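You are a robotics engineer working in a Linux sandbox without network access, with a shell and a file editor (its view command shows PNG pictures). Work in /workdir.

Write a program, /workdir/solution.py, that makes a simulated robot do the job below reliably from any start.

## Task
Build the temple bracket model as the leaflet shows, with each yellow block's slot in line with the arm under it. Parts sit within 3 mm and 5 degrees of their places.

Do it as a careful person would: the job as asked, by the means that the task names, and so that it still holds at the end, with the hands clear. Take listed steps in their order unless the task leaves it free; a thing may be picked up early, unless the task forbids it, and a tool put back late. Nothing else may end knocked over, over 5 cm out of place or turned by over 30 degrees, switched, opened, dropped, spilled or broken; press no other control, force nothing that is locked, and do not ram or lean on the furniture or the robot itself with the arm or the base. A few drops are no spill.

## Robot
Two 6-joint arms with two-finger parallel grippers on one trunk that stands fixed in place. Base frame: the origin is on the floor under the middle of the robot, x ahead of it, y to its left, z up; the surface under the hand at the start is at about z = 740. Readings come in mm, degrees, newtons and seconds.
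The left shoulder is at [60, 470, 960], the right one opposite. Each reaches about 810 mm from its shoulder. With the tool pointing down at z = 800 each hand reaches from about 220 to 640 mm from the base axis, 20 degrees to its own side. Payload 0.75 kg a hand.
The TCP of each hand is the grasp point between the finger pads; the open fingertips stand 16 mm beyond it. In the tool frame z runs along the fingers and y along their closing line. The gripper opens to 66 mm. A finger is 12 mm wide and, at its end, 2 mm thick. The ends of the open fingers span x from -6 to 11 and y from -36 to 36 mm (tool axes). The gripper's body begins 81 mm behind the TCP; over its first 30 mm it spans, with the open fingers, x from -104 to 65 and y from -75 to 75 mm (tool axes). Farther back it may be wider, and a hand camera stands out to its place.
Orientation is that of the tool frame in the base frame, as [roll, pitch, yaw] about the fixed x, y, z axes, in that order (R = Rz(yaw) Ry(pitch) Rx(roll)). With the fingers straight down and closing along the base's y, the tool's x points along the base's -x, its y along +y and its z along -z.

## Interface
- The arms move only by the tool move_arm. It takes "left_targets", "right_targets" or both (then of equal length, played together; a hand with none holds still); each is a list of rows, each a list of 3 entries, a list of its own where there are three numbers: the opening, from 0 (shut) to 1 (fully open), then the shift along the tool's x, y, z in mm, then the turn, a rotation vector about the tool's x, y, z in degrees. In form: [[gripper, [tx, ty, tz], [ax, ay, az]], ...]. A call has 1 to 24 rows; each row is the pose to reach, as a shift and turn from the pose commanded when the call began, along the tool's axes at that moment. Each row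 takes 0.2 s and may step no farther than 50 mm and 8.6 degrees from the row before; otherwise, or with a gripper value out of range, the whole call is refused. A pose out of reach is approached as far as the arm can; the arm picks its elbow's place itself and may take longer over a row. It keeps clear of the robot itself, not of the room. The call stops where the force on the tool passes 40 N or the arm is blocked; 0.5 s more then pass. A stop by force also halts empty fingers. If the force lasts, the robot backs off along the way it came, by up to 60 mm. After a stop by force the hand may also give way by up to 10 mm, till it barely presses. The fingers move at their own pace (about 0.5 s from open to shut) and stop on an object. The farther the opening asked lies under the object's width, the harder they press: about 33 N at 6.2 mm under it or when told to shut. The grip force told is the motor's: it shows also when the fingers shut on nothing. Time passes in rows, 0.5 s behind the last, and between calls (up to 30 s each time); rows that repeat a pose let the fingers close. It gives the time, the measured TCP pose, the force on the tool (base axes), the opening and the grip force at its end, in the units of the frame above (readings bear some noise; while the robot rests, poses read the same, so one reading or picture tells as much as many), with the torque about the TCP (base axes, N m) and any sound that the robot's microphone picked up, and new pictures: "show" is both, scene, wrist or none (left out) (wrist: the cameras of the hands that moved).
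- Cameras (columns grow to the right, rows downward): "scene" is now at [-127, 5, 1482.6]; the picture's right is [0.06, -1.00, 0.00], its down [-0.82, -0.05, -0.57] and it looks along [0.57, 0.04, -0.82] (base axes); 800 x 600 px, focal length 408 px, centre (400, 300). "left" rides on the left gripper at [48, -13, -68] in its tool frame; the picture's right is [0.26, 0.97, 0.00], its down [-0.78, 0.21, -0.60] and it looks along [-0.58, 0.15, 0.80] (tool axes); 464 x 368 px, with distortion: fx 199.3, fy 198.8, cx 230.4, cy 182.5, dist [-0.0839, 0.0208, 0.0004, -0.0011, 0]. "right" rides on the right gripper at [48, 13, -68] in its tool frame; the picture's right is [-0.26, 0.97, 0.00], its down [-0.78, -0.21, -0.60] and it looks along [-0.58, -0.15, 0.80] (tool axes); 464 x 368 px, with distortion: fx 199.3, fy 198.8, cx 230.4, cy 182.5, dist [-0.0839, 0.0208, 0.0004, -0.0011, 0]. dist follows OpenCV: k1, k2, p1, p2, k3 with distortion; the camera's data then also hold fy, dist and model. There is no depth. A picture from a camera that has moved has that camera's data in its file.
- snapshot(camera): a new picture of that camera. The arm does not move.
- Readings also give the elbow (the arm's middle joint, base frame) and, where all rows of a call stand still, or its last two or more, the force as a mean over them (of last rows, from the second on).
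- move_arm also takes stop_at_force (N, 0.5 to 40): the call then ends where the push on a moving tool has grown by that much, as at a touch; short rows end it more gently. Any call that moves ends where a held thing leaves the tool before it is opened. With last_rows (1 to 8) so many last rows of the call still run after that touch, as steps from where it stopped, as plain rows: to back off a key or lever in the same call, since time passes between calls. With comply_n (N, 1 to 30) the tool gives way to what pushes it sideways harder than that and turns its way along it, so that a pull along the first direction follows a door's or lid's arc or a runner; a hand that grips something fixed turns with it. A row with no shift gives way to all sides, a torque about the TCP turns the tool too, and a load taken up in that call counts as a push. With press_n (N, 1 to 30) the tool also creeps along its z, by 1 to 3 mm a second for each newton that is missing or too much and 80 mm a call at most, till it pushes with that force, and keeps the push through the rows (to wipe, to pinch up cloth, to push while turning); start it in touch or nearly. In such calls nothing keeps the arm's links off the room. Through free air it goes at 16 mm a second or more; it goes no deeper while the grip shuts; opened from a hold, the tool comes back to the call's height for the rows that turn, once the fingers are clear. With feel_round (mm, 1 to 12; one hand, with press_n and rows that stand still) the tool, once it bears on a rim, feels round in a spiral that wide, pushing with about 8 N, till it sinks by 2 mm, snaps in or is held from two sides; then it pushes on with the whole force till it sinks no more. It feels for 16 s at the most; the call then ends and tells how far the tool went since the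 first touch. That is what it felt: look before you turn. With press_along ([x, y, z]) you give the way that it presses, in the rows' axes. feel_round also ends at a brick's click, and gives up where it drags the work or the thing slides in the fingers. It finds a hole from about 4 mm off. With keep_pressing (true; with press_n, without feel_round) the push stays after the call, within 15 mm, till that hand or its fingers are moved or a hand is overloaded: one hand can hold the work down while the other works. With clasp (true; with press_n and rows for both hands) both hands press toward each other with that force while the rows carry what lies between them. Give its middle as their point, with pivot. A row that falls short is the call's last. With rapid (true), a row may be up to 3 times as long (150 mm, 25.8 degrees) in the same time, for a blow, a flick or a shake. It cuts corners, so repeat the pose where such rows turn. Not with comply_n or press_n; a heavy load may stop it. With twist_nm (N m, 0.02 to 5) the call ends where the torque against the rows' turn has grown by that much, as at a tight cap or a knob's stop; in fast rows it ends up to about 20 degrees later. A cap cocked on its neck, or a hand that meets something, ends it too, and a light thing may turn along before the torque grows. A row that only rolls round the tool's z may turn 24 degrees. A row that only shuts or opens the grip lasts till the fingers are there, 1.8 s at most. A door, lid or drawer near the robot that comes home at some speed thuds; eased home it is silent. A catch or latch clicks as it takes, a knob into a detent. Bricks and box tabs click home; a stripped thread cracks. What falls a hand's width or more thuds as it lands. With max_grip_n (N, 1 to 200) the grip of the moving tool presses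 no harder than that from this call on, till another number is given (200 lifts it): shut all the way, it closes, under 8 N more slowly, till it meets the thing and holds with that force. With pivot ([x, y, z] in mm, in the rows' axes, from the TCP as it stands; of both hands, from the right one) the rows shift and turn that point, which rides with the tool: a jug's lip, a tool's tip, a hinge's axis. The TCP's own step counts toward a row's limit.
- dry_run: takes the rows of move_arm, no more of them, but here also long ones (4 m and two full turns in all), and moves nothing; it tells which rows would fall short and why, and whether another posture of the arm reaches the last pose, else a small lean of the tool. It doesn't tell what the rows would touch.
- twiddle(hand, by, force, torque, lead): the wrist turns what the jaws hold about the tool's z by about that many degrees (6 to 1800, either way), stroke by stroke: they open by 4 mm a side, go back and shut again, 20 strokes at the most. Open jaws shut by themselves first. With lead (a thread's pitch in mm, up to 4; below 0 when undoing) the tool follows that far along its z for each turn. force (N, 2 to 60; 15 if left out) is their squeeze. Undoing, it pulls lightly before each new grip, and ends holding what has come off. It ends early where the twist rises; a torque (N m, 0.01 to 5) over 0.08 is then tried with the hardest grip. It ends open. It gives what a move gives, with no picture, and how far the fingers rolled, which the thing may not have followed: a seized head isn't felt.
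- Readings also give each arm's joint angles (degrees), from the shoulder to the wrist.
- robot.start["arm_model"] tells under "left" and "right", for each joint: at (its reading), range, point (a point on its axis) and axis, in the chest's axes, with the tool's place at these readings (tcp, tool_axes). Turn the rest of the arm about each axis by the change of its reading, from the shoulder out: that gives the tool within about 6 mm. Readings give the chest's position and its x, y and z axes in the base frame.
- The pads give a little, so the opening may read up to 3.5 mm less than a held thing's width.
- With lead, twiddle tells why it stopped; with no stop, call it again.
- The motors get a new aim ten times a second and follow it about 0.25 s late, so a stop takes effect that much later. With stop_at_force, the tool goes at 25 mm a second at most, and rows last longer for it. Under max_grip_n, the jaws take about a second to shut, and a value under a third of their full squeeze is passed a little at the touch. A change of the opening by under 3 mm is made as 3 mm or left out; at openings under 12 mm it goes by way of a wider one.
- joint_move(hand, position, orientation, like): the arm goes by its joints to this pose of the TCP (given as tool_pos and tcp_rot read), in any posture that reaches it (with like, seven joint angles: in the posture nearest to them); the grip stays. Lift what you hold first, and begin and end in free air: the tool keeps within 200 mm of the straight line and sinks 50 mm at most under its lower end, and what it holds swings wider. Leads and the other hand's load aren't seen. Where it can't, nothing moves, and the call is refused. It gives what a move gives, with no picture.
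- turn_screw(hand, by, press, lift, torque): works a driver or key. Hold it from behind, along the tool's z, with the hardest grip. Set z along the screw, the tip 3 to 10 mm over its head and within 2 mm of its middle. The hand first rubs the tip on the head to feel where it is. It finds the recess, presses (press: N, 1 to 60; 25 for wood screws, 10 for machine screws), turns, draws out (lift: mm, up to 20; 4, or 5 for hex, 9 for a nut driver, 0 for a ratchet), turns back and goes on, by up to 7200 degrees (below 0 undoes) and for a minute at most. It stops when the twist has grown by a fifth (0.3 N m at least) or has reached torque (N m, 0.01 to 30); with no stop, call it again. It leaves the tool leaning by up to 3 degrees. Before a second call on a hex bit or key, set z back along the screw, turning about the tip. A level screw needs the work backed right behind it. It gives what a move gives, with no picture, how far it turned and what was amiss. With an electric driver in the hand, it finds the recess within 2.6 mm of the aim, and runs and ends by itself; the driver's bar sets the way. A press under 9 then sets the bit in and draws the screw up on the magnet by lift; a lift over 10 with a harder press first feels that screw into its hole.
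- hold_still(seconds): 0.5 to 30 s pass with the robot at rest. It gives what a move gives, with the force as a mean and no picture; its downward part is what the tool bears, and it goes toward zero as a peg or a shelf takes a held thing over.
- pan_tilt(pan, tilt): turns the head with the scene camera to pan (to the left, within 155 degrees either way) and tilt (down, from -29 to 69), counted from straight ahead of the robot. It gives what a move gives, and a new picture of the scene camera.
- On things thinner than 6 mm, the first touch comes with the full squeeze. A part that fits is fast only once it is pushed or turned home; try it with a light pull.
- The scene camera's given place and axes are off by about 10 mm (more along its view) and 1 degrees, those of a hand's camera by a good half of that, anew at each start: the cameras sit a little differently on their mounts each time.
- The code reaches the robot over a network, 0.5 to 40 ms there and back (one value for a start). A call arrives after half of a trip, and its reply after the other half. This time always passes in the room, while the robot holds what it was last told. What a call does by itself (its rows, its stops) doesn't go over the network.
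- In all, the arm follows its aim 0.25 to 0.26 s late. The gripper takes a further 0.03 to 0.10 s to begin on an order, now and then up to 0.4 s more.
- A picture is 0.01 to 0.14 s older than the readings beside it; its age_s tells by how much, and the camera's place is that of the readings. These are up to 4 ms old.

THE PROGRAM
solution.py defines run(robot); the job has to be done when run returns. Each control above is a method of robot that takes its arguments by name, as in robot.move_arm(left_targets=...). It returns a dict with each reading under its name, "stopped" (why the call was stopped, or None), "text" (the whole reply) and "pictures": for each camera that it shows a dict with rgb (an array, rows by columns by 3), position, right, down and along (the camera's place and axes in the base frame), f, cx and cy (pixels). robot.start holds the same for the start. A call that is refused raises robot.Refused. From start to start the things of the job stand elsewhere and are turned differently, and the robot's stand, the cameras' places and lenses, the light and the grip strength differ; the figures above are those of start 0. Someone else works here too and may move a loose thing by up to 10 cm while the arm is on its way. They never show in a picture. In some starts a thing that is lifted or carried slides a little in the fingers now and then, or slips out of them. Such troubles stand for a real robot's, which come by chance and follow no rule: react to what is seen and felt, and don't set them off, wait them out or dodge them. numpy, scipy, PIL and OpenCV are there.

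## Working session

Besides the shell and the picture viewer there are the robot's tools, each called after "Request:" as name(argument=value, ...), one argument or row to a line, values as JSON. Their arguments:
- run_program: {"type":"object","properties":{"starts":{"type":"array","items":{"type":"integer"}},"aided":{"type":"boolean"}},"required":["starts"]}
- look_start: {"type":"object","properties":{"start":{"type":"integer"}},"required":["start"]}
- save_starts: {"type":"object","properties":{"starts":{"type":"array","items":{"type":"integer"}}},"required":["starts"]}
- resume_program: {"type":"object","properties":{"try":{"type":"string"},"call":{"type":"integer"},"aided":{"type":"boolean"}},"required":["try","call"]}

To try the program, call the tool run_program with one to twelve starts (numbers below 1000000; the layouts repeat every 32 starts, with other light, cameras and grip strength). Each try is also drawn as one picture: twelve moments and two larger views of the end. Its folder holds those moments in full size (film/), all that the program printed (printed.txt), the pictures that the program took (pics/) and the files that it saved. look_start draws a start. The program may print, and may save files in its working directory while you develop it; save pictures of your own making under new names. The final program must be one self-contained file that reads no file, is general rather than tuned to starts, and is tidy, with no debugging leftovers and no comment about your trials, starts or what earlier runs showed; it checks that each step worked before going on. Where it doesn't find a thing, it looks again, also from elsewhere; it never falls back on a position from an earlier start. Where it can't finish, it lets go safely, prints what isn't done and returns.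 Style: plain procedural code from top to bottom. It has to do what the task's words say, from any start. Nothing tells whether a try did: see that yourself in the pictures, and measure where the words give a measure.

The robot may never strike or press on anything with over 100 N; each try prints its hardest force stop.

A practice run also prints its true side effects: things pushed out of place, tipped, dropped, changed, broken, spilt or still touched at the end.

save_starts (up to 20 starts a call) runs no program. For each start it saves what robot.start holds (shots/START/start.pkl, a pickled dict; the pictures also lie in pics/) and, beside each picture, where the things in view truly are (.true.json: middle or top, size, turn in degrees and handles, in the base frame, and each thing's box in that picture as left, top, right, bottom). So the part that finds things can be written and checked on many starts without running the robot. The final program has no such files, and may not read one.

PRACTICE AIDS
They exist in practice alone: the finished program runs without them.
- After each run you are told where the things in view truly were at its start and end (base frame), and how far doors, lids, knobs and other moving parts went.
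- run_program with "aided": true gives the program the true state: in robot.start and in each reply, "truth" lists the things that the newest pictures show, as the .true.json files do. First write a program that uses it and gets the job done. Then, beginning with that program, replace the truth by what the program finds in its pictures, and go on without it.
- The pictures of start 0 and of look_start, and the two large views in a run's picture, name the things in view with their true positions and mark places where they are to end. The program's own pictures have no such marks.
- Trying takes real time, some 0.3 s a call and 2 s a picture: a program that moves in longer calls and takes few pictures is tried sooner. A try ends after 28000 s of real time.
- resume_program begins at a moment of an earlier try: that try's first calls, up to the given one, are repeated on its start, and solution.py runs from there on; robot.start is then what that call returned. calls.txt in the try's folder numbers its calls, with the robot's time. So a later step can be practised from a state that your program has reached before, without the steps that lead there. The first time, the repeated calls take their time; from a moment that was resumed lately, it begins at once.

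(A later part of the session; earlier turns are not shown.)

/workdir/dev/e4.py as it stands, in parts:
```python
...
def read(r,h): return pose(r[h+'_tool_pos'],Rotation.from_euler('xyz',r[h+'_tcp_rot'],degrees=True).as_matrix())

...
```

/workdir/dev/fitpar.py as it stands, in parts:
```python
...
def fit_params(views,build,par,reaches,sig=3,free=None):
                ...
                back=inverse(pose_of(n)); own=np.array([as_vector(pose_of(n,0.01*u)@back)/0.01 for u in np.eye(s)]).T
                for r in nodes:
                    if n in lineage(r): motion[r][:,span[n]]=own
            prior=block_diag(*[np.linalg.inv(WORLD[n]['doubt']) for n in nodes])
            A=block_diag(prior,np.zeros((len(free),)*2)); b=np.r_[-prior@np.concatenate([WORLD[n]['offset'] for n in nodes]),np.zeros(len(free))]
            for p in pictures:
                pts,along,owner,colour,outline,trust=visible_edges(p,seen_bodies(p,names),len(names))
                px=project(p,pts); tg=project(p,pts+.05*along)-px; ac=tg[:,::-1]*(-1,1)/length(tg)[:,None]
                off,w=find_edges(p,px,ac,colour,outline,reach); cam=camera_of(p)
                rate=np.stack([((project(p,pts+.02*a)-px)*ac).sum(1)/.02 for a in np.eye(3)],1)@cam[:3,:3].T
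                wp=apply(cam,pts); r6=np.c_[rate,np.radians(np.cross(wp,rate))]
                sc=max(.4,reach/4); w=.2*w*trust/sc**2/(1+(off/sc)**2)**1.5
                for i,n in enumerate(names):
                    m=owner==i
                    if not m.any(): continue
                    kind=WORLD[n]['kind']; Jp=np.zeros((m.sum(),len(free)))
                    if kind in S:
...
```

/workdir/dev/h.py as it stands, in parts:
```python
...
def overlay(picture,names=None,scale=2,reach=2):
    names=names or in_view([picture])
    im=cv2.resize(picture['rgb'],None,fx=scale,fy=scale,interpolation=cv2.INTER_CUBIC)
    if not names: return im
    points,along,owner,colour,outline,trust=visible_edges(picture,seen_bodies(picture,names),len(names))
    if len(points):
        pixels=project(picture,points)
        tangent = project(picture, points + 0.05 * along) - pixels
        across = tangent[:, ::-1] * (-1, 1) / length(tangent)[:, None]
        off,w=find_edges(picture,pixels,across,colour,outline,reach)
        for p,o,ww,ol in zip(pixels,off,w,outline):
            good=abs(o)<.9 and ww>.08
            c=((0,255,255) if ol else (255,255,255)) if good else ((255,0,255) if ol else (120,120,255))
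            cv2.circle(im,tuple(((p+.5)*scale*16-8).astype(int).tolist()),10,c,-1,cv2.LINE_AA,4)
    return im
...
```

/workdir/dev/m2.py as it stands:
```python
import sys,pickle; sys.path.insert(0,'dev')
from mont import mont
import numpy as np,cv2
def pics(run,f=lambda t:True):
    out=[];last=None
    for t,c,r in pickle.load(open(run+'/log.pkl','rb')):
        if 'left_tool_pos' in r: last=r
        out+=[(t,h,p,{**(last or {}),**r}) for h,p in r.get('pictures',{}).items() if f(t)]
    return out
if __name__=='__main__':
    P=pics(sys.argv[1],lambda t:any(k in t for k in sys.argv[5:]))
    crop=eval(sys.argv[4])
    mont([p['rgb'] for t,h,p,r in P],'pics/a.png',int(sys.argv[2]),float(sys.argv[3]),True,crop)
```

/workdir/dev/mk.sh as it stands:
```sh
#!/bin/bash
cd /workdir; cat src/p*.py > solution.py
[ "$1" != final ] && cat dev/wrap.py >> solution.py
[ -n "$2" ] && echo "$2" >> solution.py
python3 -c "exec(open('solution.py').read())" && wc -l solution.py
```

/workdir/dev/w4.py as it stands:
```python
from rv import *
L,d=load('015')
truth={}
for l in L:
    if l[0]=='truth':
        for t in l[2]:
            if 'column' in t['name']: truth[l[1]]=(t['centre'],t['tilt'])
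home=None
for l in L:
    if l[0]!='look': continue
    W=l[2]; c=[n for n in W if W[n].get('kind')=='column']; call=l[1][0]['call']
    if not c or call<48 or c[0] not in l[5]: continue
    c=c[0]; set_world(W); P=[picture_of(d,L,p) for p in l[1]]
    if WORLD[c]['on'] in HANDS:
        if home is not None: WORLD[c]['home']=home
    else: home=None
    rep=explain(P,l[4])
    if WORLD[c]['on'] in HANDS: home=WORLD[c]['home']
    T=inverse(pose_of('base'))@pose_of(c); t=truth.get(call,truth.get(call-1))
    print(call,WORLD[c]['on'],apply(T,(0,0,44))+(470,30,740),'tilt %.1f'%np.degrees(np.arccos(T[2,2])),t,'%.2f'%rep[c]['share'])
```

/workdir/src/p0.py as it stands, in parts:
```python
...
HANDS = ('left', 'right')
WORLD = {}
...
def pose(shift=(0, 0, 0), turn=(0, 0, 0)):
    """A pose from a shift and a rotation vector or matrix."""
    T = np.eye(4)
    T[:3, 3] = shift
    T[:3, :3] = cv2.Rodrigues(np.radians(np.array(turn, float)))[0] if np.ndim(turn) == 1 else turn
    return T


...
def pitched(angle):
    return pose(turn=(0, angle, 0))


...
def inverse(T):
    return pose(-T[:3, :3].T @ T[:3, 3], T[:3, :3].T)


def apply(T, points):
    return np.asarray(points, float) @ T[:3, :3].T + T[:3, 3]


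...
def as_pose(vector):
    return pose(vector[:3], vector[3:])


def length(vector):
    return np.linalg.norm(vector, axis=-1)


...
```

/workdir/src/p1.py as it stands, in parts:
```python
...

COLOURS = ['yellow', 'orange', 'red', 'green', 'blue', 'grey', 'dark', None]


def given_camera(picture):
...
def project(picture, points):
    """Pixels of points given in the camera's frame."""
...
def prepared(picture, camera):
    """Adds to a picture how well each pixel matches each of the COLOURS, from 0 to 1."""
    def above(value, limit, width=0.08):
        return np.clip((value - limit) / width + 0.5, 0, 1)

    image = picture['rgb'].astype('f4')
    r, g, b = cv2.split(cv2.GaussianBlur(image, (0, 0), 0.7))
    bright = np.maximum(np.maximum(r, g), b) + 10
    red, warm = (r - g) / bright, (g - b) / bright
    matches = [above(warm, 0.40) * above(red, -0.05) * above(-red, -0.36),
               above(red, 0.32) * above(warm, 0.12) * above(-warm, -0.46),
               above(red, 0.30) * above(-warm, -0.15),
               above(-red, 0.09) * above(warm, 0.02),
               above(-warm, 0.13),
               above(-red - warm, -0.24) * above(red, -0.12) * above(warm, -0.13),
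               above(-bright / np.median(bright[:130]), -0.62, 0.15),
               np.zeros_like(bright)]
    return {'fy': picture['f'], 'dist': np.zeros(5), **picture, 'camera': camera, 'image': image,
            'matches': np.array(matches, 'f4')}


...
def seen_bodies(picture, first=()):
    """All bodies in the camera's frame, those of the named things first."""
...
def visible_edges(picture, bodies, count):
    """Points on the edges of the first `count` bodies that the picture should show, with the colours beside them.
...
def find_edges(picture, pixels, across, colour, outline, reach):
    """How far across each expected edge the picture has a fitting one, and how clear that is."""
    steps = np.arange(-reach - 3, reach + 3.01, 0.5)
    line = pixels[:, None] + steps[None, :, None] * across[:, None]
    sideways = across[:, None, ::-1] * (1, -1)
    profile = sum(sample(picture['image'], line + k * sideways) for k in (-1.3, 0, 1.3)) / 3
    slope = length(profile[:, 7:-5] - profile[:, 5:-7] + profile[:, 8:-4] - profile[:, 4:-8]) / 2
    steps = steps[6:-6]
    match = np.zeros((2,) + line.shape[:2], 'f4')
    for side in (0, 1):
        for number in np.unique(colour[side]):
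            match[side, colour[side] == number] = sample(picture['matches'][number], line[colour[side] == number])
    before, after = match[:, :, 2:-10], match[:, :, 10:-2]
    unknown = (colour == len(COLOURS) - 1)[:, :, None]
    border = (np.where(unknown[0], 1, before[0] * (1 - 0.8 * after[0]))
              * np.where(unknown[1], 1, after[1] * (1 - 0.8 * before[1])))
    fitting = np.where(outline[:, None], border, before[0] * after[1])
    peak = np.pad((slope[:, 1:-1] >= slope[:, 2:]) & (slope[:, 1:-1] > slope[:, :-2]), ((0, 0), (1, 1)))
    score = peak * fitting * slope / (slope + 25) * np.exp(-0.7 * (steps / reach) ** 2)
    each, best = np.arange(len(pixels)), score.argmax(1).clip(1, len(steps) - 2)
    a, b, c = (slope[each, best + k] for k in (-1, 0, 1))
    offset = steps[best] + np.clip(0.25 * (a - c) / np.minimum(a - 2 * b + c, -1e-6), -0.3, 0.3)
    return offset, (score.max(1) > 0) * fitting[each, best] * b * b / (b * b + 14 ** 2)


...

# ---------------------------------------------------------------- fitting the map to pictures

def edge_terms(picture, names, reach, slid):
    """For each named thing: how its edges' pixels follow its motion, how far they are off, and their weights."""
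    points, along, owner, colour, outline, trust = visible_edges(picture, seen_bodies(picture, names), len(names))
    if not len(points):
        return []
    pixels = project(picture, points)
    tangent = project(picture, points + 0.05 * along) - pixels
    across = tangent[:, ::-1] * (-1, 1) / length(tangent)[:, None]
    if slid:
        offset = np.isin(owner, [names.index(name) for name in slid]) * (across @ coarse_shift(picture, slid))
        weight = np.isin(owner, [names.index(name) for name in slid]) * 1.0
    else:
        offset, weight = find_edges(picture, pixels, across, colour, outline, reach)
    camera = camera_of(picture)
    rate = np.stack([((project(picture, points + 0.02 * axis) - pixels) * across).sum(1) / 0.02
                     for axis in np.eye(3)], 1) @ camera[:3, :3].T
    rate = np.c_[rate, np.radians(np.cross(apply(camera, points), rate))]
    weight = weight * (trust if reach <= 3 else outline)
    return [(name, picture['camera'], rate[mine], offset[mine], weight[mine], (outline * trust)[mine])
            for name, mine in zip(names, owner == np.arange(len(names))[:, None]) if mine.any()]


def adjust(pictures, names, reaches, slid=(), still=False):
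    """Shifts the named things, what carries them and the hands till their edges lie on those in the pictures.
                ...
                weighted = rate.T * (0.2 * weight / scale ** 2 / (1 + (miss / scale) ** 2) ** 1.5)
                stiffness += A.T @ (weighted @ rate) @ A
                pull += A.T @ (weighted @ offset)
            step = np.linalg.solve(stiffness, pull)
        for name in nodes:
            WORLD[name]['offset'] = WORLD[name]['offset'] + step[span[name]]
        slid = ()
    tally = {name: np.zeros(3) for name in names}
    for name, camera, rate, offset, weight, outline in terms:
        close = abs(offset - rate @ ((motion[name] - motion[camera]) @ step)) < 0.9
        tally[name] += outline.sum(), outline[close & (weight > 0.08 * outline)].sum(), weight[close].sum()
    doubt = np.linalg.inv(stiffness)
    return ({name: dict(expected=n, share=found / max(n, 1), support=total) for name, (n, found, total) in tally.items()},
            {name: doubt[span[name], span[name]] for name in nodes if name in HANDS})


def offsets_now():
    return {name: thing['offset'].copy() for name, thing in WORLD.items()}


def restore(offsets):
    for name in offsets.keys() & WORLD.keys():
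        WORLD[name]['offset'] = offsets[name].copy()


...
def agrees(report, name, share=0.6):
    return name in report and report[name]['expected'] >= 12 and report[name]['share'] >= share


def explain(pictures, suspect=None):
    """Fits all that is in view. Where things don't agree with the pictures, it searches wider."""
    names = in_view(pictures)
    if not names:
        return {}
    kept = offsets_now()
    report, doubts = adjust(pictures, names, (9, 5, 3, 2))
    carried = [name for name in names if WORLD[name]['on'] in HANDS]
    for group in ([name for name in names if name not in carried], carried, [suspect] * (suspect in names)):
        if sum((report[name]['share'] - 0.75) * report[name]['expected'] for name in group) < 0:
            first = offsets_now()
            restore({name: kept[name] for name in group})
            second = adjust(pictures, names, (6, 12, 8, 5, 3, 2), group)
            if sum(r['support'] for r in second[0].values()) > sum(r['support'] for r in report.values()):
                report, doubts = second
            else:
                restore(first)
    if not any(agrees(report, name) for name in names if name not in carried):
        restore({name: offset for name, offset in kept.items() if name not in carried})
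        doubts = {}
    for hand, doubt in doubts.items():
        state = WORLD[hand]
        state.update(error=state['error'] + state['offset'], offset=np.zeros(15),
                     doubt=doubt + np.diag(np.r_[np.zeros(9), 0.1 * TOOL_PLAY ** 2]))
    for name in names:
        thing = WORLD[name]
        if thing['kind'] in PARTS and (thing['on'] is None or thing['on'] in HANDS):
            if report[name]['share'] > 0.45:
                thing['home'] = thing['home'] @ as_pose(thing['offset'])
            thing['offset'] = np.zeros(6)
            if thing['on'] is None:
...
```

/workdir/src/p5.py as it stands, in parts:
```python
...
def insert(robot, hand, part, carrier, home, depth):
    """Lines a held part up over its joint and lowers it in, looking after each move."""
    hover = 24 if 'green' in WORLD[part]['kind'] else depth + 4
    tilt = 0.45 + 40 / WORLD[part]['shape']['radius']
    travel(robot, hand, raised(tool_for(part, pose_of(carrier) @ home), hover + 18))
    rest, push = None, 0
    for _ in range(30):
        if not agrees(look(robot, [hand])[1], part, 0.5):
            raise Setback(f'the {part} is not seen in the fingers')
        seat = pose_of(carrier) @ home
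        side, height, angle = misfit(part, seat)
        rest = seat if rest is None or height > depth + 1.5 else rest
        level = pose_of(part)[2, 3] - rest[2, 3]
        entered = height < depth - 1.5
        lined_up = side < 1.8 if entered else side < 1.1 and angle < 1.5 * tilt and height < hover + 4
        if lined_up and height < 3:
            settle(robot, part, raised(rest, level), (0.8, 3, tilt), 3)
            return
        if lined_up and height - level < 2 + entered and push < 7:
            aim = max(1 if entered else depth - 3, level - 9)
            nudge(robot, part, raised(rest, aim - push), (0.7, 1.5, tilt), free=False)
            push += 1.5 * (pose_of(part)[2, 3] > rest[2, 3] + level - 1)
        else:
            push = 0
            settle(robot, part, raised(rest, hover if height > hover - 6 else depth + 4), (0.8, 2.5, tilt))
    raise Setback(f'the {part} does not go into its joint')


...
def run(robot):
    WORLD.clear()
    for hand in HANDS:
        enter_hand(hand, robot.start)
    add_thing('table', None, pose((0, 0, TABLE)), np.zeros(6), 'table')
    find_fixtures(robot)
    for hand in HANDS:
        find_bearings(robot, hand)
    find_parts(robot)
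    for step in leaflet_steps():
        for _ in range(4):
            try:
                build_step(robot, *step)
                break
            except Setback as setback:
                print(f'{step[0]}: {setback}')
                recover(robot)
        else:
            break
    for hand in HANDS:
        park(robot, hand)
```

View /workdir/pics/a.png

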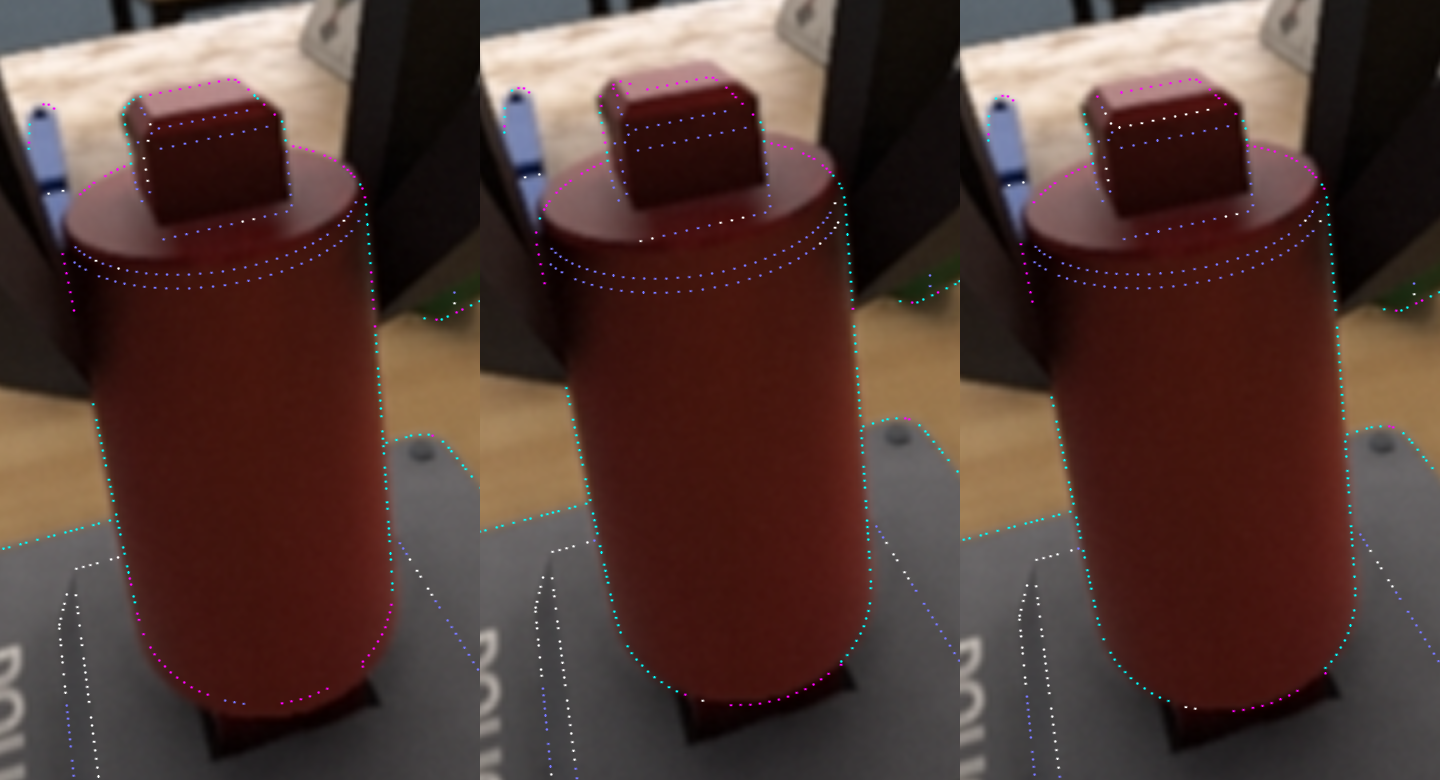

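```bash
cd /workdir && python3 - <<'E'
s=open('src/p1.py').read()
s=s.replace("above(red, 0.30) * above(-warm, -0.15),","above(red, 0.16) * above(np.minimum(0.4 * red, 0.15) - warm, 0),")
s=s.replace('''    """How far across each expected edge the picture has a fitting one, and how clear that is."""''','''    """How far across each expected edge the picture has one, how clear that is, and how well its colours fit."""''')
s=s.replace("score = peak * fitting * slope / (slope + 25)","score = peak * (GLARE + fitting) * slope / (slope + 25)")
s=s.replace("return offset, (score.max(1) > 0) * fitting[each, best] * b * b / (b * b + 14 ** 2)","return offset, (score.max(1) > 0) * b * b / (b * b + 14 ** 2), fitting[each, best]")
s=s.replace("""'grey', 'dark', None]
""","""'grey', 'dark', None]
GLARE = 0.15  # what an edge counts for when gloss hides its colour
""")
s=s.replace("""        weight = np.isin(owner, [names.index(name) for name in slid]) * 1.0
    else:
        offset, weight = find_edges(picture, pixels, across, colour, outline, reach)
""","""        clear = fitting = np.isin(owner, [names.index(name) for name in slid]) * 1.0
    else:
        offset, clear, fitting = find_edges(picture, pixels, across, colour, outline, reach)
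""")
s=s.replace("""    weight = weight * (trust if reach <= 3 else outline)
    return [(name, picture['camera'], rate[mine], offset[mine], weight[mine], (outline * trust)[mine])
""","""    weight = clear * np.maximum(fitting, GLARE) * (trust if reach <= 3 else outline)
    counts = np.array([outline * trust, outline * trust * (clear * fitting > 0.08)])
    return [(name, picture['camera'], rate[mine], offset[mine], weight[mine], counts[:, mine])
""")
s=s.replace("""    for name, camera, rate, offset, weight, outline in terms:""","""    for name, camera, rate, offset, weight, (expected, found) in terms:""")
s=s.replace("tally[name] += outline.sum(), outline[close & (weight > 0.08 * outline)].sum(), weight[close].sum()","tally[name] += expected.sum(), found[close].sum(), weight[close].sum()")
s=s.replace('''

# ---------------------------------------------------------------- fitting the map to pictures
''','''

def likeliest_slip(picture, name):
    """The pose in the hand at which a held part's edges meet most of the picture's. It slides along the pads."""
    thing = WORLD[name]
    points, along, *_, trust = visible_edges(picture, seen_bodies(picture, [name]), 1)
    if not len(points):
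        return thing['home']
    smooth = cv2.GaussianBlur(picture['image'], (0, 0), 0.8)
    to_right, to_bottom = np.gradient(smooth, axis=(1, 0))
    coloured = GLARE + cv2.dilate(picture['matches'][COLOURS.index(thing['shape']['colour'])], np.ones((7, 7)))
    slopes = [length(to_bottom * np.cos(a) - to_right * np.sin(a)) for a in np.arange(8) * np.pi / 8]
    edges = np.pad([cv2.GaussianBlur(coloured * s / (s + 5), (0, 0), 1.3) for s in slopes], ((0, 0), (1, 1), (1, 1)))
    tangent = project(picture, points + 0.05 * along) - project(picture, points)
    direction = np.round(np.arctan2(tangent[:, 1], tangent[:, 0]) * 8 / np.pi).astype(int) % 8
    mount = WORLD[thing['on']]['mount']
    points = apply(inverse(thing['home'] @ as_pose(thing['offset'])) @ mount, points)
    shifts = np.array([(x, 0, z) for x, z in itertools.product(np.arange(-9, 9.1, 0.75), repeat=2)])
    options = []
    for turn in np.arange(-12, 12.1, 1.5):
        slipped = apply(inverse(mount), apply(pitched(turn) @ thing['home'], points) + shifts[:, None])
        u, v = (project(picture, slipped) + 1.5).astype(int).clip(0, np.array(edges.shape[:0:-1]) - 1).T
        score = trust @ edges[direction[:, None], v, u] * (1 - length(shifts) / 150 - abs(turn) / 250)
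        options.append((score.max(), pose(shifts[score.argmax()], (0, turn, 0)) @ thing['home']))
    return max(options, key=lambda option: option[0])[1]


# ---------------------------------------------------------------- fitting the map to pictures
''')
old=s[s.index("    kept = offsets_now()\n    report, doubts"):s.index("    if not any(agrees(report, name) for name in names if name not in carried)")]
new='''    carried = [name for name in names if WORLD[name]['on'] in HANDS]
    for name, picture in itertools.product(carried, pictures):
        if WORLD[name]['on'] == picture['camera']:
            track(picture, name)
    kept = offsets_now()
    report, doubts = adjust(pictures, names, (9, 5, 3, 2))
    for group in ([name for name in names if name not in carried], [suspect] * (suspect in names)):
        if sum((report[name]['share'] - 0.75) * report[name]['expected'] for name in group) < 0:
            first = offsets_now()
            restore({name: kept[name] for name in group})
            second = adjust(pictures, names, (6, 12, 8, 5, 3, 2), group)
            if sum(r['support'] for r in second[0].values()) > 3 + sum(r['support'] for r in report.values()):
                report, doubts = second
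            else:
                restore(first)
'''
s=s.replace(old,new)
s=s.replace('''def explain(pictures''','''def track(picture, name):
    """Finds how a part sits in the hand: as it did, or where it has slipped to."""
    thing, fits = WORLD[name], []
    for bonus, home in ((1.03, thing['home']), (1, likeliest_slip(picture, name))):
        thing.update(home=home, offset=np.zeros(6))
        report = adjust([picture], [name], (5, 3, 2), still=True)[0][name]
        fits.append((bonus * report['support'] * (report['share'] > 0.3), home @ as_pose(thing['offset'])))
    thing.update(home=max(fits, key=lambda fit: fit[0])[1], offset=np.zeros(6))


def explain(pictures''')
open('src/p1.py','w').write(s)
s=open('dev/h.py').read()
s=s.replace("off,w=find_edges(picture,pixels,across,colour,outline,reach)","off,w,fi=find_edges(picture,pixels,across,colour,outline,reach); w=w*fi")
open('dev/h.py','w').write(s)
s=open('dev/fitpar.py').read()
s=s.replace("off,w=find_edges(p,px,ac,colour,outline,reach);","off,w,fi=find_edges(p,px,ac,colour,outline,reach); w=w*np.maximum(fi,GLARE);")
open('dev/fitpar.py','w').write(s)
E
time python3 dev/w4.py | head -24
```

```text
48 right [ 320.67 -146.55  823.  ] tilt 0.3 ([320.0, -145.0, 823.0], 0) 0.80
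52 right [470.73  25.99 828.04] tilt 1.9 ([471.0, 26.0, 828.0], 2) 0.84
62 right [468.51  29.6  816.14] tilt 1.5 ([468.0, 30.0, 816.0], 1) 0.82
66 right [470.63  29.68 816.18] tilt 1.5 ([471.0, 30.0, 816.0], 1) 0.82
68 right [471.92  30.43 812.36] tilt 1.8 ([472.0, 30.0, 812.0], 2) 0.85
77 right [469.78  28.44 817.8 ] tilt 1.2 ([470.0, 28.0, 818.0], 1) 0.82
83 right [469.98  29.68 816.86] tilt 1.5 ([470.0, 30.0, 817.0], 1) 0.81
85 right [470.5   29.49 809.01] tilt 1.3 ([470.0, 30.0, 809.0], 1) 0.91
87 right [470.74  31.45 807.05] tilt 1.4 ([471.0, 31.0, 807.0], 2) 0.89
90 right [469.97  29.6  818.11] tilt 1.8 ([470.0, 30.0, 818.0], 2) 0.81
92 right [470.34  29.3  811.7 ] tilt 2.1 ([470.0, 29.0, 812.0], 2) 0.82
94 right [470.22  31.2  802.81] tilt 1.8 ([470.0, 31.0, 803.0], 2) 0.90
96 right [470.23  31.25 798.99] tilt 1.8 ([470.0, 31.0, 799.0], 2) 0.90
102 right [469.42  29.23 816.64] tilt 1.3 ([469.0, 29.0, 816.0], 2) 0.81
104 right [469.72  30.08 809.83] tilt 1.5 ([470.0, 30.0, 810.0], 2) 0.80
106 right [469.92  31.12 798.21] tilt 1.5 ([470.0, 31.0, 798.0], 2) 0.88
112 base [470.35  30.41 794.63] tilt 0.6 ([470.0, 30.0, 795.0], 0) 1.00
117 base [470.06  30.06 795.39] tilt 0.1 ([470.0, 30.0, 795.0], 0) 0.99
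120 base [470.05  29.97 795.25] tilt 0.2 ([470.0, 30.0, 795.0], 0) 0.99
122 base [470.07  30.   795.23] tilt 0.2 ([470.0, 30.0, 795.0], 0) 0.92
125 left [469.95  30.3  827.75] tilt 0.4 ([470.0, 30.0, 828.0], 0) 0.80
127 left [470.12  31.67 832.19] tilt 2.3 ([470.0, 32.0, 832.0], 2) 0.79
130 left [468.7   29.83 814.62] tilt 2.3 ([469.0, 30.0, 814.0], 2) 0.78
132 left [469.08  30.36 809.78] tilt 2.3 ([469.0, 30.0, 810.0], 2) 0.75
real	0m15.126s
user	0m17.419s
sys	0m0.386s
```

```bash
cd /workdir && python3 - <<'E'
s=open('src/p5.py').read()
s=s.replace("lined_up = side < 1.8 if entered","lined_up = side < 2.5 if entered")
s=s.replace("""        for _ in range(4):
            try:
                build_step""","""        for _ in range(2):
            try:
                build_step""")
open('src/p5.py','w').write(s)
E
dev/mk.sh
```

```text
1439 solution.py
```

Request:
run_program(
  starts=[1],
  aided=true,
)

```text
start 1: the program ran to its end; ended at 331 s after 256 calls; force stops 0; side effects: none; picture: runs/016_start1/film.png
truly, at the start (base frame, mm): red column middle [320.0, -145.0, 789.0], turned -90.0 degrees; capital block middle [324.0, -268.0, 754.0], turned -88.0 degrees; short blue arm middle [370.0, 28.0, 753.0], turned -104.0 degrees; short green arm middle [350.0, 160.0, 753.0], turned -104.0 degrees; bearing block middle [496.0, -96.0, 749.0], turned -87.0 degrees; bearing block middle [428.0, -94.0, 749.0], turned -58.0 degrees; bearing block middle [401.0, -202.0, 749.0], turned -68.0 degrees; bearing block middle [381.0, -361.0, 749.0], turned -93.0 degrees; middle blue arm middle [341.0, 315.0, 753.0], turned -97.0 degrees; middle green arm middle [401.0, 292.0, 753.0], turned -90.0 degrees; bearing block middle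 [603.0, -118.0, 749.0], turned -94.0 degrees; bearing block middle [478.0, -188.0, 749.0], turned -115.0 degrees; bearing block middle [417.0, -300.0, 749.0], turned -67.0 degrees; bearing block middle [467.0, -315.0, 749.0], turned -89.0 degrees; long blue arm middle [450.0, 260.0, 753.0], turned -91.0 degrees; long green arm middle [530.0, 238.0, 753.0], turned -75.0 degrees
truly, at the end (base frame, mm): red column middle [470.0, 30.0, 795.0], turned 0.0 degrees; capital block middle [470.0, 30.0, 842.0], turned -90.0 degrees; short blue arm middle [470.0, 30.0, 858.0], turned -90.0 degrees; short green arm middle [470.0, 30.0, 858.0], turned -179.0 degrees; bearing block middle [511.0, 31.0, 874.0], turned -180.0 degrees; bearing block middle [414.0, -83.0, 754.0], turned -52.0 degrees; bearing block middle [401.0, -202.0, 749.0], turned -68.0 degrees; bearing block middle [381.0, -361.0, 749.0], turned -93.0 degrees; middle blue arm middle [341.0, 315.0, 753.0], turned -97.0 degrees; middle green arm middle [401.0, 292.0, 753.0], turned -90.0 degrees; bearing block middle [603.0, -118.0, 749.0], turned -94.0 degrees; bearing block middle [417.0, -300.0, 749.0], turned -67.0 degrees; bearing block middle [467.0, -315.0, 749.0], turned -89.0 degrees; long blue arm middle [450.0, 260.0, 753.0], turned -91.0 degrees; long green arm middle [530.0, 238.0, 753.0], turned -75.0 degrees; bearing block middle [621.0, -66.0, 749.0], turned -65.0 degrees
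the right block on the short blue: the fingers did not close on the block 5
^^^^^^^^^^^^^^^^^^^^
  File "solution.py", line 1410, in follow
    q0 = WORLD[hand]['joints']; _follow(robot, hand, route, free)
                                ~~~~~~~^^^^^^^^^^^^^^^^^^^^^^^^^^
  File "solution.py", line 725, in follow
    send(robot, hand, commands[first:first + 16])
    ~~~~^^^^^^^^^^^^^^^^^^^^^^^^^^^^^^^^^^^^^^^^^
  File "solution.py", line 738, in send
    raise Setback(f'the {hand} arm was stopped ({reply["stopped"]})')
<run_path>.Setback: the right arm was stopped (stopped in row 3 (right hand): the held thing left the tool; the commanded pose is now the measured one)

placed 5 calls 256 cpu 25
```

View /workdir/runs/016_start1/film.png

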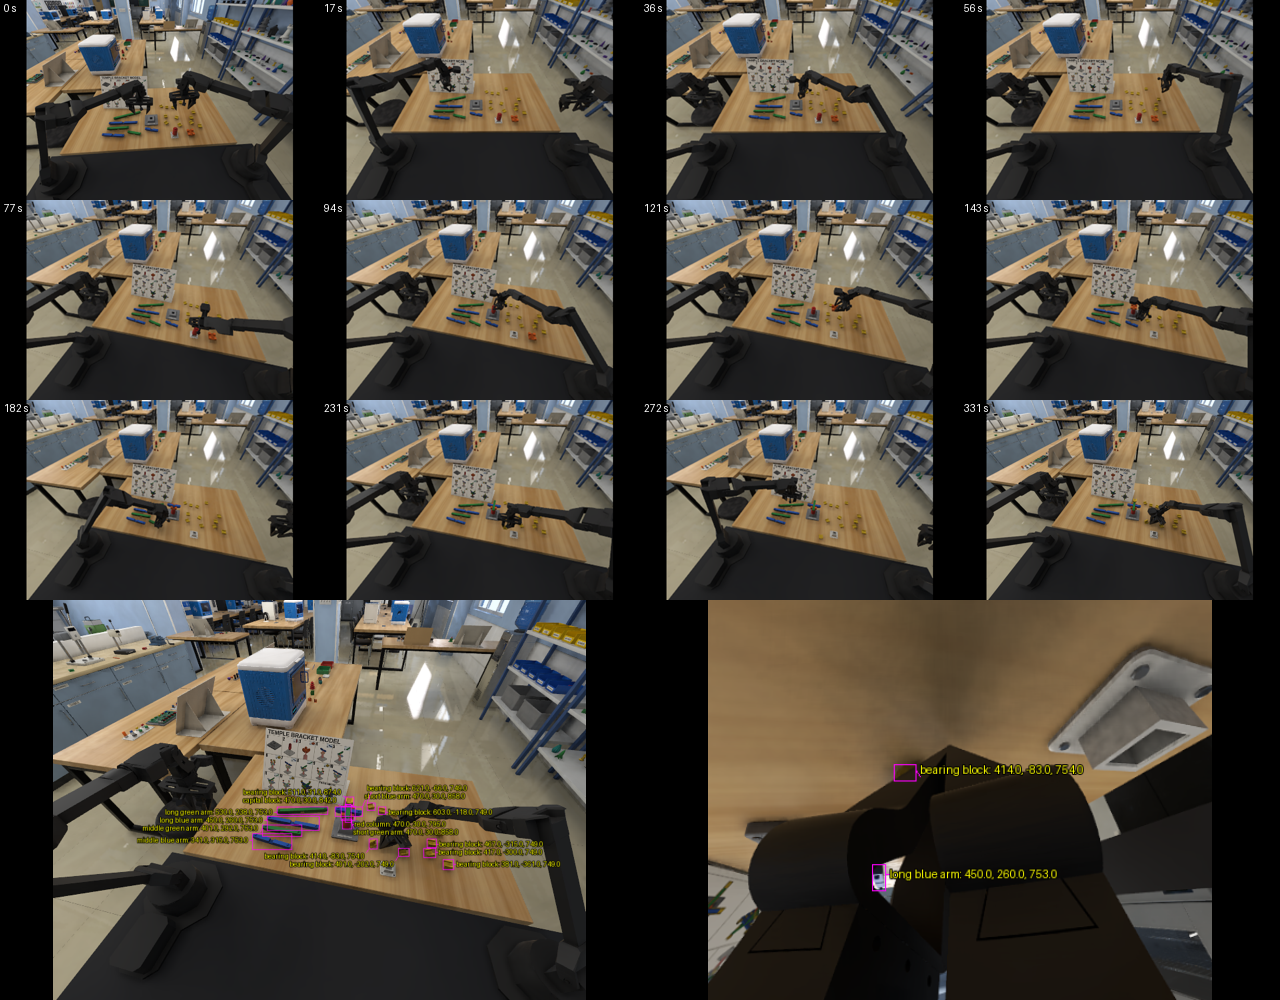

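```bash
cd /workdir && grep -v "nudge\|glide" runs/016_start1/trace.txt | cut -c1-170 | sed -n '38,200p'
```

```text
[37 72] pick 
[37 72] travel ('right', '[ 297.  -146.1  881.5]', '[ 62.3  23.8 104.1 -35.9  46.1  91.8]')
[40 77]   look ('r', '[ 1.4  0.4  0.1  0.1  0.2 -0.2]') 0.1s base:146/0.63 column1:61/0.95 k2:9/0.69 k3:40/0.72
[42 78]   look ('r', '[-0.   0.1  0.2  0.   0.1 -0. ]') 0.1s base:120/0.46 column1:97/0.97 k2:8/0.74
[44 80]   look ('r', '[ 0.3 -0.2  0.4  0.1  0.   0. ]') 0.1s base:71/0.22
[48 84]   look ('r', '[-0.2  0.6 -0.2  0.  -0.   0. ]') 0.4s base:124/0.36 k2:9/0.72 k3:50/0.73 column1:141/0.81
[48 84] insert 
[48 84] travel ('right', '[450.5  30.2 863.2]', '[ 42.5  66.   32.8  28.   63.  -53.6]')
[52 93]   look ('r', '[ 0.8 -2.7 -1.4  0.3 -0.1  0.2]') 0.3s column1:143/0.88
[52 93]    misfit [ 2.3 -3.2 34.7  0.   0.1 -0.4] side 3.2
[58 98]   look ('r', '[-0.2  0.   0.2 -0.1 -0.  -0.1]') 0.4s lG1:11/0.62 column1:142/0.82
[58 98]    misfit [ 0.1  0.9 22.   0.1  0.2 -0. ] side 0.9
[60 99]   look ('r', '[ 0.2 -0.1 -0.1  0.1  0.   0. ]') 0.3s lB1:8/0.71 lG1:12/0.48 column1:139/0.84
[60 99]    misfit [ 1.1  0.8 15.1 -0.1  0.1  0. ] side 1.1
[62 100]   look ('r', '[ 0.2  0.   0.1 -0.  -0.  -0. ]') 0.3s column1:139/0.90
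[62 100]    misfit [ 0.3  0.3  6.2 -0.3  0.3  0.2] side 0.3
[64 101]   look ('r', '[-0.1  0.3 -0.1 -0.   0.   0. ]') 0.3s column1:137/0.90
[64 101]    misfit [-0.3 -0.1  0.5 -0.5  0.6 -0. ] side 0.3
[64 101] release 
[66 104] seated 
[67 104]   look ('r', '[-0.  -0.2  0.1  0.1 -0.  -0. ]') 0.1s column:81/1.00
[67 104]    misfit [ 0.2  0.8 -0.4  0.5 -0.1  0.6] side 0.8
[67 104] build_step =========== the capital
[67 104]  plan capital 1 [ 304.5 -267.4    1.9] cost 0.3 right tcp [-0.  -2.5 25.5] z [ 0.   0.5 -0.9] relay None 0.1s
[67 104] pick 
[67 104] travel ('right', '[ 304.6 -269.9  817.5]', '[  18.9   23.4  122.8   56.5   37.4 -115.5]')
[70 110]   look ('r', '[ 0.2 -0.9 -0.4  0.1  0.1 -0.1]') 0.1s capital1:175/1.00 k6:35/0.72
[73 112]   look ('r', '[ 0.6  0.  -0.2  0.   0.1 -0. ]') 0.1s holder:65/0.74 capital1:162/1.00 k1:64/0.72
[75 114]   look ('r', '[ 0.3 -0.3 -0.4  0.1  0.  -0.1]') 0.1s holder:67/0.58 k1:58/0.71
[78 116]   look ('r', '[-0.2  0.2  0.  -0.1  0.  -0. ]') 0.4s capital1:186/0.94
[78 116] insert 
[78 116] travel ('right', '[450.5  28.8 888. ]', '[ 42.9  64.   31.9  26.9  65.5 -51.3]')
[81 124]   look ('r', '[-0.4  1.5  0.1 -0.2 -0.   0.1]') 0.4s capital1:178/0.95
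[81 124]    misfit [-4.1 -1.2 27.6 -0.6  0.4  0.3] side 4.1
[91 131]   look ('r', '[-0.2 -0.2 -0.  -0.1  0.   0. ]') 0.5s capital1:177/0.95
[91 131]    misfit [-0.  -0.3 13.3 -0.3  1.   0.3] side 0.3
[93 132]   look ('r', '[ 0.4 -0.3 -0.1  0.1 -0.  -0. ]') 0.4s capital1:182/0.95
[93 132]    misfit [-0.   0.5  8.3  0.   0.5  0.7] side 0.5
[95 133]   look ('r', '[-0.2  0.5  0.2 -0.  -0.1 -0.1]') 0.4s capital1:183/0.96
[95 133]    misfit [0.3 0.6 5.4 0.3 0.1 0.6] side 0.6
[97 135]   look ('r', '[ 0.2 -0.1  0.1  0.   0.   0. ]') 0.4s capital1:188/0.95
[97 135]    misfit [-0.2 -0.7  0.8 -0.3  0.8  0.9] side 0.7
[97 135] release 
[99 138] seated 
[100 138]   look ('r', '[-0.1 -0.4 -0.8 -0.1 -0.1  0.1]') 0.1s capital:175/0.99
[100 138]    misfit [-0.1 -1.   0.8  0.4  0.3  0.7] side 1.0
[100 138] build_step =========== the short blue
[100 138]  plan short blue 1 [349.6  29.6  76.5] cost 1.0 right tcp [-44.9   0.   22.5] z [ 0.3  0.  -0.9] relay None 1.2s
[100 138] pick 
[100 138] travel ('right', '[339.1 -14.1 814.5]', '[ 52.6  48.2  74.1  14.8  40.9 -29.5]')
[103 144]   look ('r', '[ 3.2  0.4 -0.1 -0.  -0.1  0.1]') 0.3s base:116/0.53 sB1:91/0.65
[105 146]   look ('r', '[ 1.4 -0.2  0.   0.  -0.1 -0. ]') 0.3s base:103/0.54 sB1:85/0.64 lG1:50/0.74
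[107 147]   look ('r', '[ 1.5 -0.4 -0.2 -0.  -0.1  0. ]') 0.2s base:84/0.45 sB1:72/0.72 lG1:26/0.62 mG1:19/0.60
[110 150]   look ('r', '[-1.   0.5 -0.4  0.1 -0.1 -0.1]') 0.2s base:95/0.63 sB1:38/0.94
[110 150] insert 
[110 150] travel ('right', '[450.4 -13.  901.9]', '[ 42.6  61.8  30.3  17.   75.6 -47.9]')
[113 155]   look ('r', '[-2.3 -0.3 -1.2  0.1  0.3  0.2]') 0.2s sB1:47/0.97
[113 155]    misfit [ 4.5 -2.9 43.7 -0.9  0.8 -0.7] side 4.5
[119 160]   look ('r', '[ 0.4 -0.2 -0.2 -0.1  0.3  0. ]') 0.2s lG1:9/0.67 sB1:47/0.95
[119 160]    misfit [-0.4 -0.3 17.5 -0.6  0.2  0.5] side 0.5
[121 161]   look ('r', '[ 0.1  0.3  0.3 -0.   0.  -0. ]') 0.2s capital:9/0.74 sB1:44/0.91
[121 161]    misfit [-1.   0.8  7.2 -0.4  0.   0.3] side 1.0
[123 162]   look ('r', '[ 0.3 -0.   0.2  0.  -0.  -0.1]') 0.2s sB1:45/0.89
[123 162]    misfit [ 0.1 -0.   2.9 -0.8 -0.3  0.2] side 0.1
[123 162] release 
[125 165] seated 
[126 165]   look ('r', '[-0.8 -0.1 -0.3 -0.  -0.  -0.1]') 0.1s sB:71/0.84
[126 165]    misfit [-0.3 -0.1  1.7  0.   1.   0. ] side 0.3
[126 165] build_step =========== the short green
[126 165]  plan short green 1 [329.9 159.8  75.4] cost 0.8 left tcp [-43.3   0.   22. ] z [ 0.2  0.  -1. ] relay None 1.4s
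[126 165] pick 
[126 165] travel ('right', '[ 230. -470. 1010.]', '[ -1.1 -20.4 117.4   2.9  83.6   1.2]')
[128 172] travel ('left', '[319.  117.9 814. ]', '[ -54.7   45.8   76.9    6.4   63.5 -135. ]')
[131 179]   look ('l', '[ 2.5 -1.8 -0.1  0.1 -0.3  0.2]') 0.1s base:59/0.66 lB1:44/0.49 mG1:56/0.49 sG1:70/0.80
[133 181]   look ('l', '[-0.   0.5 -0.2  0.   0.1  0. ]') 0.1s base:35/0.50 lB1:16/0.38 mB1:41/0.67 mG1:57/0.43 sG1:127/0.87
[135 182]   look ('l', '[ 0.   0.2  0.3  0.2 -0.1  0.1]') 0.1s base:13/0.06 lB1:21/0.31 mB1:39/0.55 mG1:57/0.39
[139 186]   look ('l', '[ 0.4  0.1 -0.4  0.1  0.1 -0. ]') 0.3s base:45/0.61 lB1:33/0.52 mB1:22/0.60 lG1:11/0.36 mG1:20/0.66 sG1:68/0.97
[139 186] insert 
[139 186] travel ('left', '[406.9  30.9 910.8]', '[-52.4  55.3  39.6   6.1  78.6 -55.1]')
[142 192]   look ('l', '[ 0.4 -0.5 -0.1 -0.   0.3 -0.1]') 0.3s lB1:144/0.74 sG1:76/0.73
[142 192]    misfit [-1.5 -1.4 37.4  0.9  0.6 -0.7] side 1.7
[144 193]   look ('l', '[ 0.9 -0.2 -0.5  0.   0.1 -0. ]') 0.3s lB1:141/0.62 column:21/0.52 sB:12/0.25 sG1:72/0.86
[144 193]    misfit [-1.5  0.1 24.2  0.   0.3  0.2] side 1.5
[150 197]   look ('l', '[ 0.2  0.3 -0.1  0.  -0.1  0. ]') 0.3s lB1:137/0.67 column:17/0.71 sB:14/0.28 sG1:62/0.90
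[150 197]    misfit [-0.  -0.4 22.7 -0.5 -0.5  0.2] side 0.5
[152 198]   look ('l', '[ 0.3 -0.2 -0.2  0.1  0.  -0. ]') 0.3s lB1:136/0.63 k11:16/0.57 column:23/0.43 capital:10/0.26 sG1:73/0.78
[152 198]    misfit [-0.3  0.5 13.  -0.  -0.3  0.4] side 0.7
[154 199]   look ('l', '[ 0.2  0.1  0.2 -0.1  0.   0.1]') 0.3s lB1:137/0.64 k11:9/0.00 column:23/0.57 sG1:75/0.81
[154 199]    misfit [-0.5  1.   7.2  0.6 -0.1  0.5] side 1.2
[156 200]   look ('l', '[ 0.  -0.   0.1 -0.  -0.  -0. ]') 0.3s lB1:134/0.61 column:23/0.17 sG1:101/0.70
[156 200]    misfit [-0.5 -0.2  1.1  0.8 -0.1  0.4] side 0.5
[156 200] release 
[158 203] seated 
[159 203]   look ('l', '[-0.7 -0.4  0.2 -0.   0.1 -0.1]') 0.1s lB1:144/0.70 sG:71/0.85
[159 203]    misfit [-0.9 -0.3  1.5  0.   0.9 -0. ] side 0.9
[159 203] build_step =========== the far block on the short green
[159 203]  plan block 12 [475.  -94.7  93.4] cost 1.7 right tcp [-4.6  0.  20.6] z [ 0.3 -0.  -1. ] relay [250.5 -48.    0. ] 0.5s
[159 203] pick 
[159 203] travel ('left', '[ 230.  470. 1010.]', '[  0.9 -20.7 117.9  -2.2  82.    0.1]')
[161 210] travel ('right', '[475.3 -99.2 805.1]', '[ 34.8  60.4  51.5  17.6  61.7 117.3]')
[164 216]   look ('r', '[ 0.7  0.3  0.7 -0.1 -0.1 -0. ]') 0.1s holder:22/0.61 k12:58/0.97
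[166 218]   look ('r', '[-0.7  0.3  0.1  0.   0.   0. ]') 0.1s holder:15/0.68 k4:34/0.33 k7:54/0.74 k12:53/0.95
[168 219]   look ('r', '[-1.   0.4 -0.6  0.  -0.  -0. ]') 0.1s holder:9/0.00 k8:12/0.00
[172 223]   look ('r', '[ 1.2  0.1  0.1  0.1  0.  -0.1]') 0.3s holder:33/0.46 k1:42/0.73 k8:37/0.56 k12:50/1.00
[172 223] set_down 
[172 223] travel ('right', '[245. -48. 791.]', '[ 68.8  45.3  84.  -16.9  48.2 -95.2]')
[179 244]   look ('r', '[-0.2 -0.4 -0.1 -0.2 -0.  -0.3]') 0.2s k12:55/0.98
[193 255] release 
[196 258]   look ('r', '[ 0.3 -0.9  0.3 -0.   0.1  0. ]') 0.2s base:63/0.29 mB1:14/0.64 k12:33/0.30
[196 258]  plan block 12 [256.9 -51.6  -5.3] cost 0.2 left tcp [-2.5  0.  22. ] z [ 0.5  0.  -0.9] relay None 0.2s
[196 258] pick 
[196 258] travel ('right', '[ 230. -470. 1010.]', '[ -1.2 -20.3 117.5   3.   83.8   1.4]')
[199 269] travel ('left', '[254.4 -51.4 806.5]', '[-76.8  57.9  60.4  32.5  56.2 -90.4]')
[202 275]   look ('l', '[ 2.1 -0.  -0.4  0.4 -0.2  0.2]') 0.3s base:24/0.60 k6:11/0.64 capital:25/0.75 k12:94/0.99
[204 277]   look ('l', '[-0.   0.4  0.8  0.1 -0.1  0.1]') 0.1s base:58/0.46 k12:125/0.90
[206 278]   look ('l', '[ 0.4 -0.  -0.2 -0.1  0.1  0. ]') 0.3s base:59/0.39 mB1:15/0.47 k5:10/0.67
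[209 281]   look ('l', '[-0.7 -0.3 -0.9 -0.1  0.2 -0.1]') 0.3s base:47/0.53 holder:111/0.71 mB1:36/0.46 k12:117/0.97
[209 281] insert 
[209 281] travel ('left', '[488.5  32.5 915.1]', '[-50.7  58.8  36.8  22.9  66.6 -58.8]')
[212 287]   look ('l', '[-1.4 -0.2  0.9 -0.   0.1  0.2]') 0.3s k12:116/0.95
[212 287]    misfit [ 1.5  2.4 25.8 -0.   0.5  0.4] side 2.4
[214 288]   look ('l', '[ 0.2 -0.   0.2 -0.  -0.   0.1]') 0.3s capital:59/0.75 k12:118/0.93
[214 288]    misfit [-0.1  0.6  9.3 -0.1 -0.   0.3] side 0.6
[216 289]   look ('l', '[-0.1 -0.   0.1 -0.  -0.  -0. ]') 0.3s capital:51/0.73 k12:116/0.91
[216 289]    misfit [ 0.3  0.4  2.8  0.3  0.2 -0.2] side 0.4
[217 290] release 
[219 293] seated 
[220 293]   look ('l', '[-0.4 -0.2  0.2 -0.1  0.  -0. ]') 0.1s far/sG:100/1.00
[220 293]    misfit [ 0.8  0.   0.  -0.2 -0.1 -0.4] side 0.8
[220 293] build_step =========== the right block on the short blue
[220 293]  plan block 5 [407.1 -92.6 122.8] cost 0.2 right tcp [-2.5  0.  22. ] z [ 0.5  0.  -0.9] relay None 0.2s
[220 293] pick 
[220 293] travel ('left', '[ 230.  470. 1010.]', '[  0.7 -21.5 118.4  -2.4  82.5  -0.4]')
[222 299] travel ('right', '[408.5 -94.7 806.5]', '[  33.2   56.2   63.5   37.1   64.9 -103.5]')
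[225 306]   look ('r', '[-0.2 -1.   0.1  0.2 -0.   0.3]') 0.2s base:88/0.52 holder:131/0.69 k5:73/0.93
[235 314]   look ('r', '[ 0.6 -0.1 -0.7 -0.3  0.1 -0. ]') 0.3s base:55/0.46 k5:73/0.64
[245 321]   look ('r', '[ 0.6 -0.1  0.9  0.2  0.  -0.4]') 0.2s base:52/0.49 k5:75/0.06
[255 330] SETBACK in pick the fingers did not close on the block 5
[255 330] SETBACK in build_step the fingers did not close on the block 5
[255 330] recover 
[256 330] STOPPED clock: 330.5|left_tool_pos: [249.0, 463.5, 1009.0]|left_tcp_rot: [-177.6, 0.7, -179.1]|left_ft_force: [-0.1, -0.9, 1.3]|left_ft_torque: [0.04, -0.02, 0.
[256 330] SETBACK in recover the right arm was stopped (stopped in row 3 (right hand): the held thing left the tool; the commanded pose is now the measured one)
[256 330] Traceback (most recent call last):
  File "solution.py", line 1356, in run
    build_step(robot, *step)
    ~~~~~~~~~~^^^^^^^^^^^^^^
  File "solution.py", line 1424, in g
    try: return f(robot, *a, **k)
                ~^^^^^^^^^^^^^^^^
  File "solution.py", line 1323, in build_step
    part = pick(robot, hand, part, grasp, relabelled)
  File "solution.py", line 1424, in g
    try: return f(robot, *a, **k)
                ~^^^^^^^^^^^^^^^^
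  File "solution.py", line 1227, in pick
    raise Setback(f'the fingers did not close on the {part}')
<run_path>.Setback: the fingers did not close on the block 5

During handling of the above exception, another exception occurred:

Traceback (most recent call last):
  File "solution.py", line 1433, in run
    try: _run(_Robot(robot))
```

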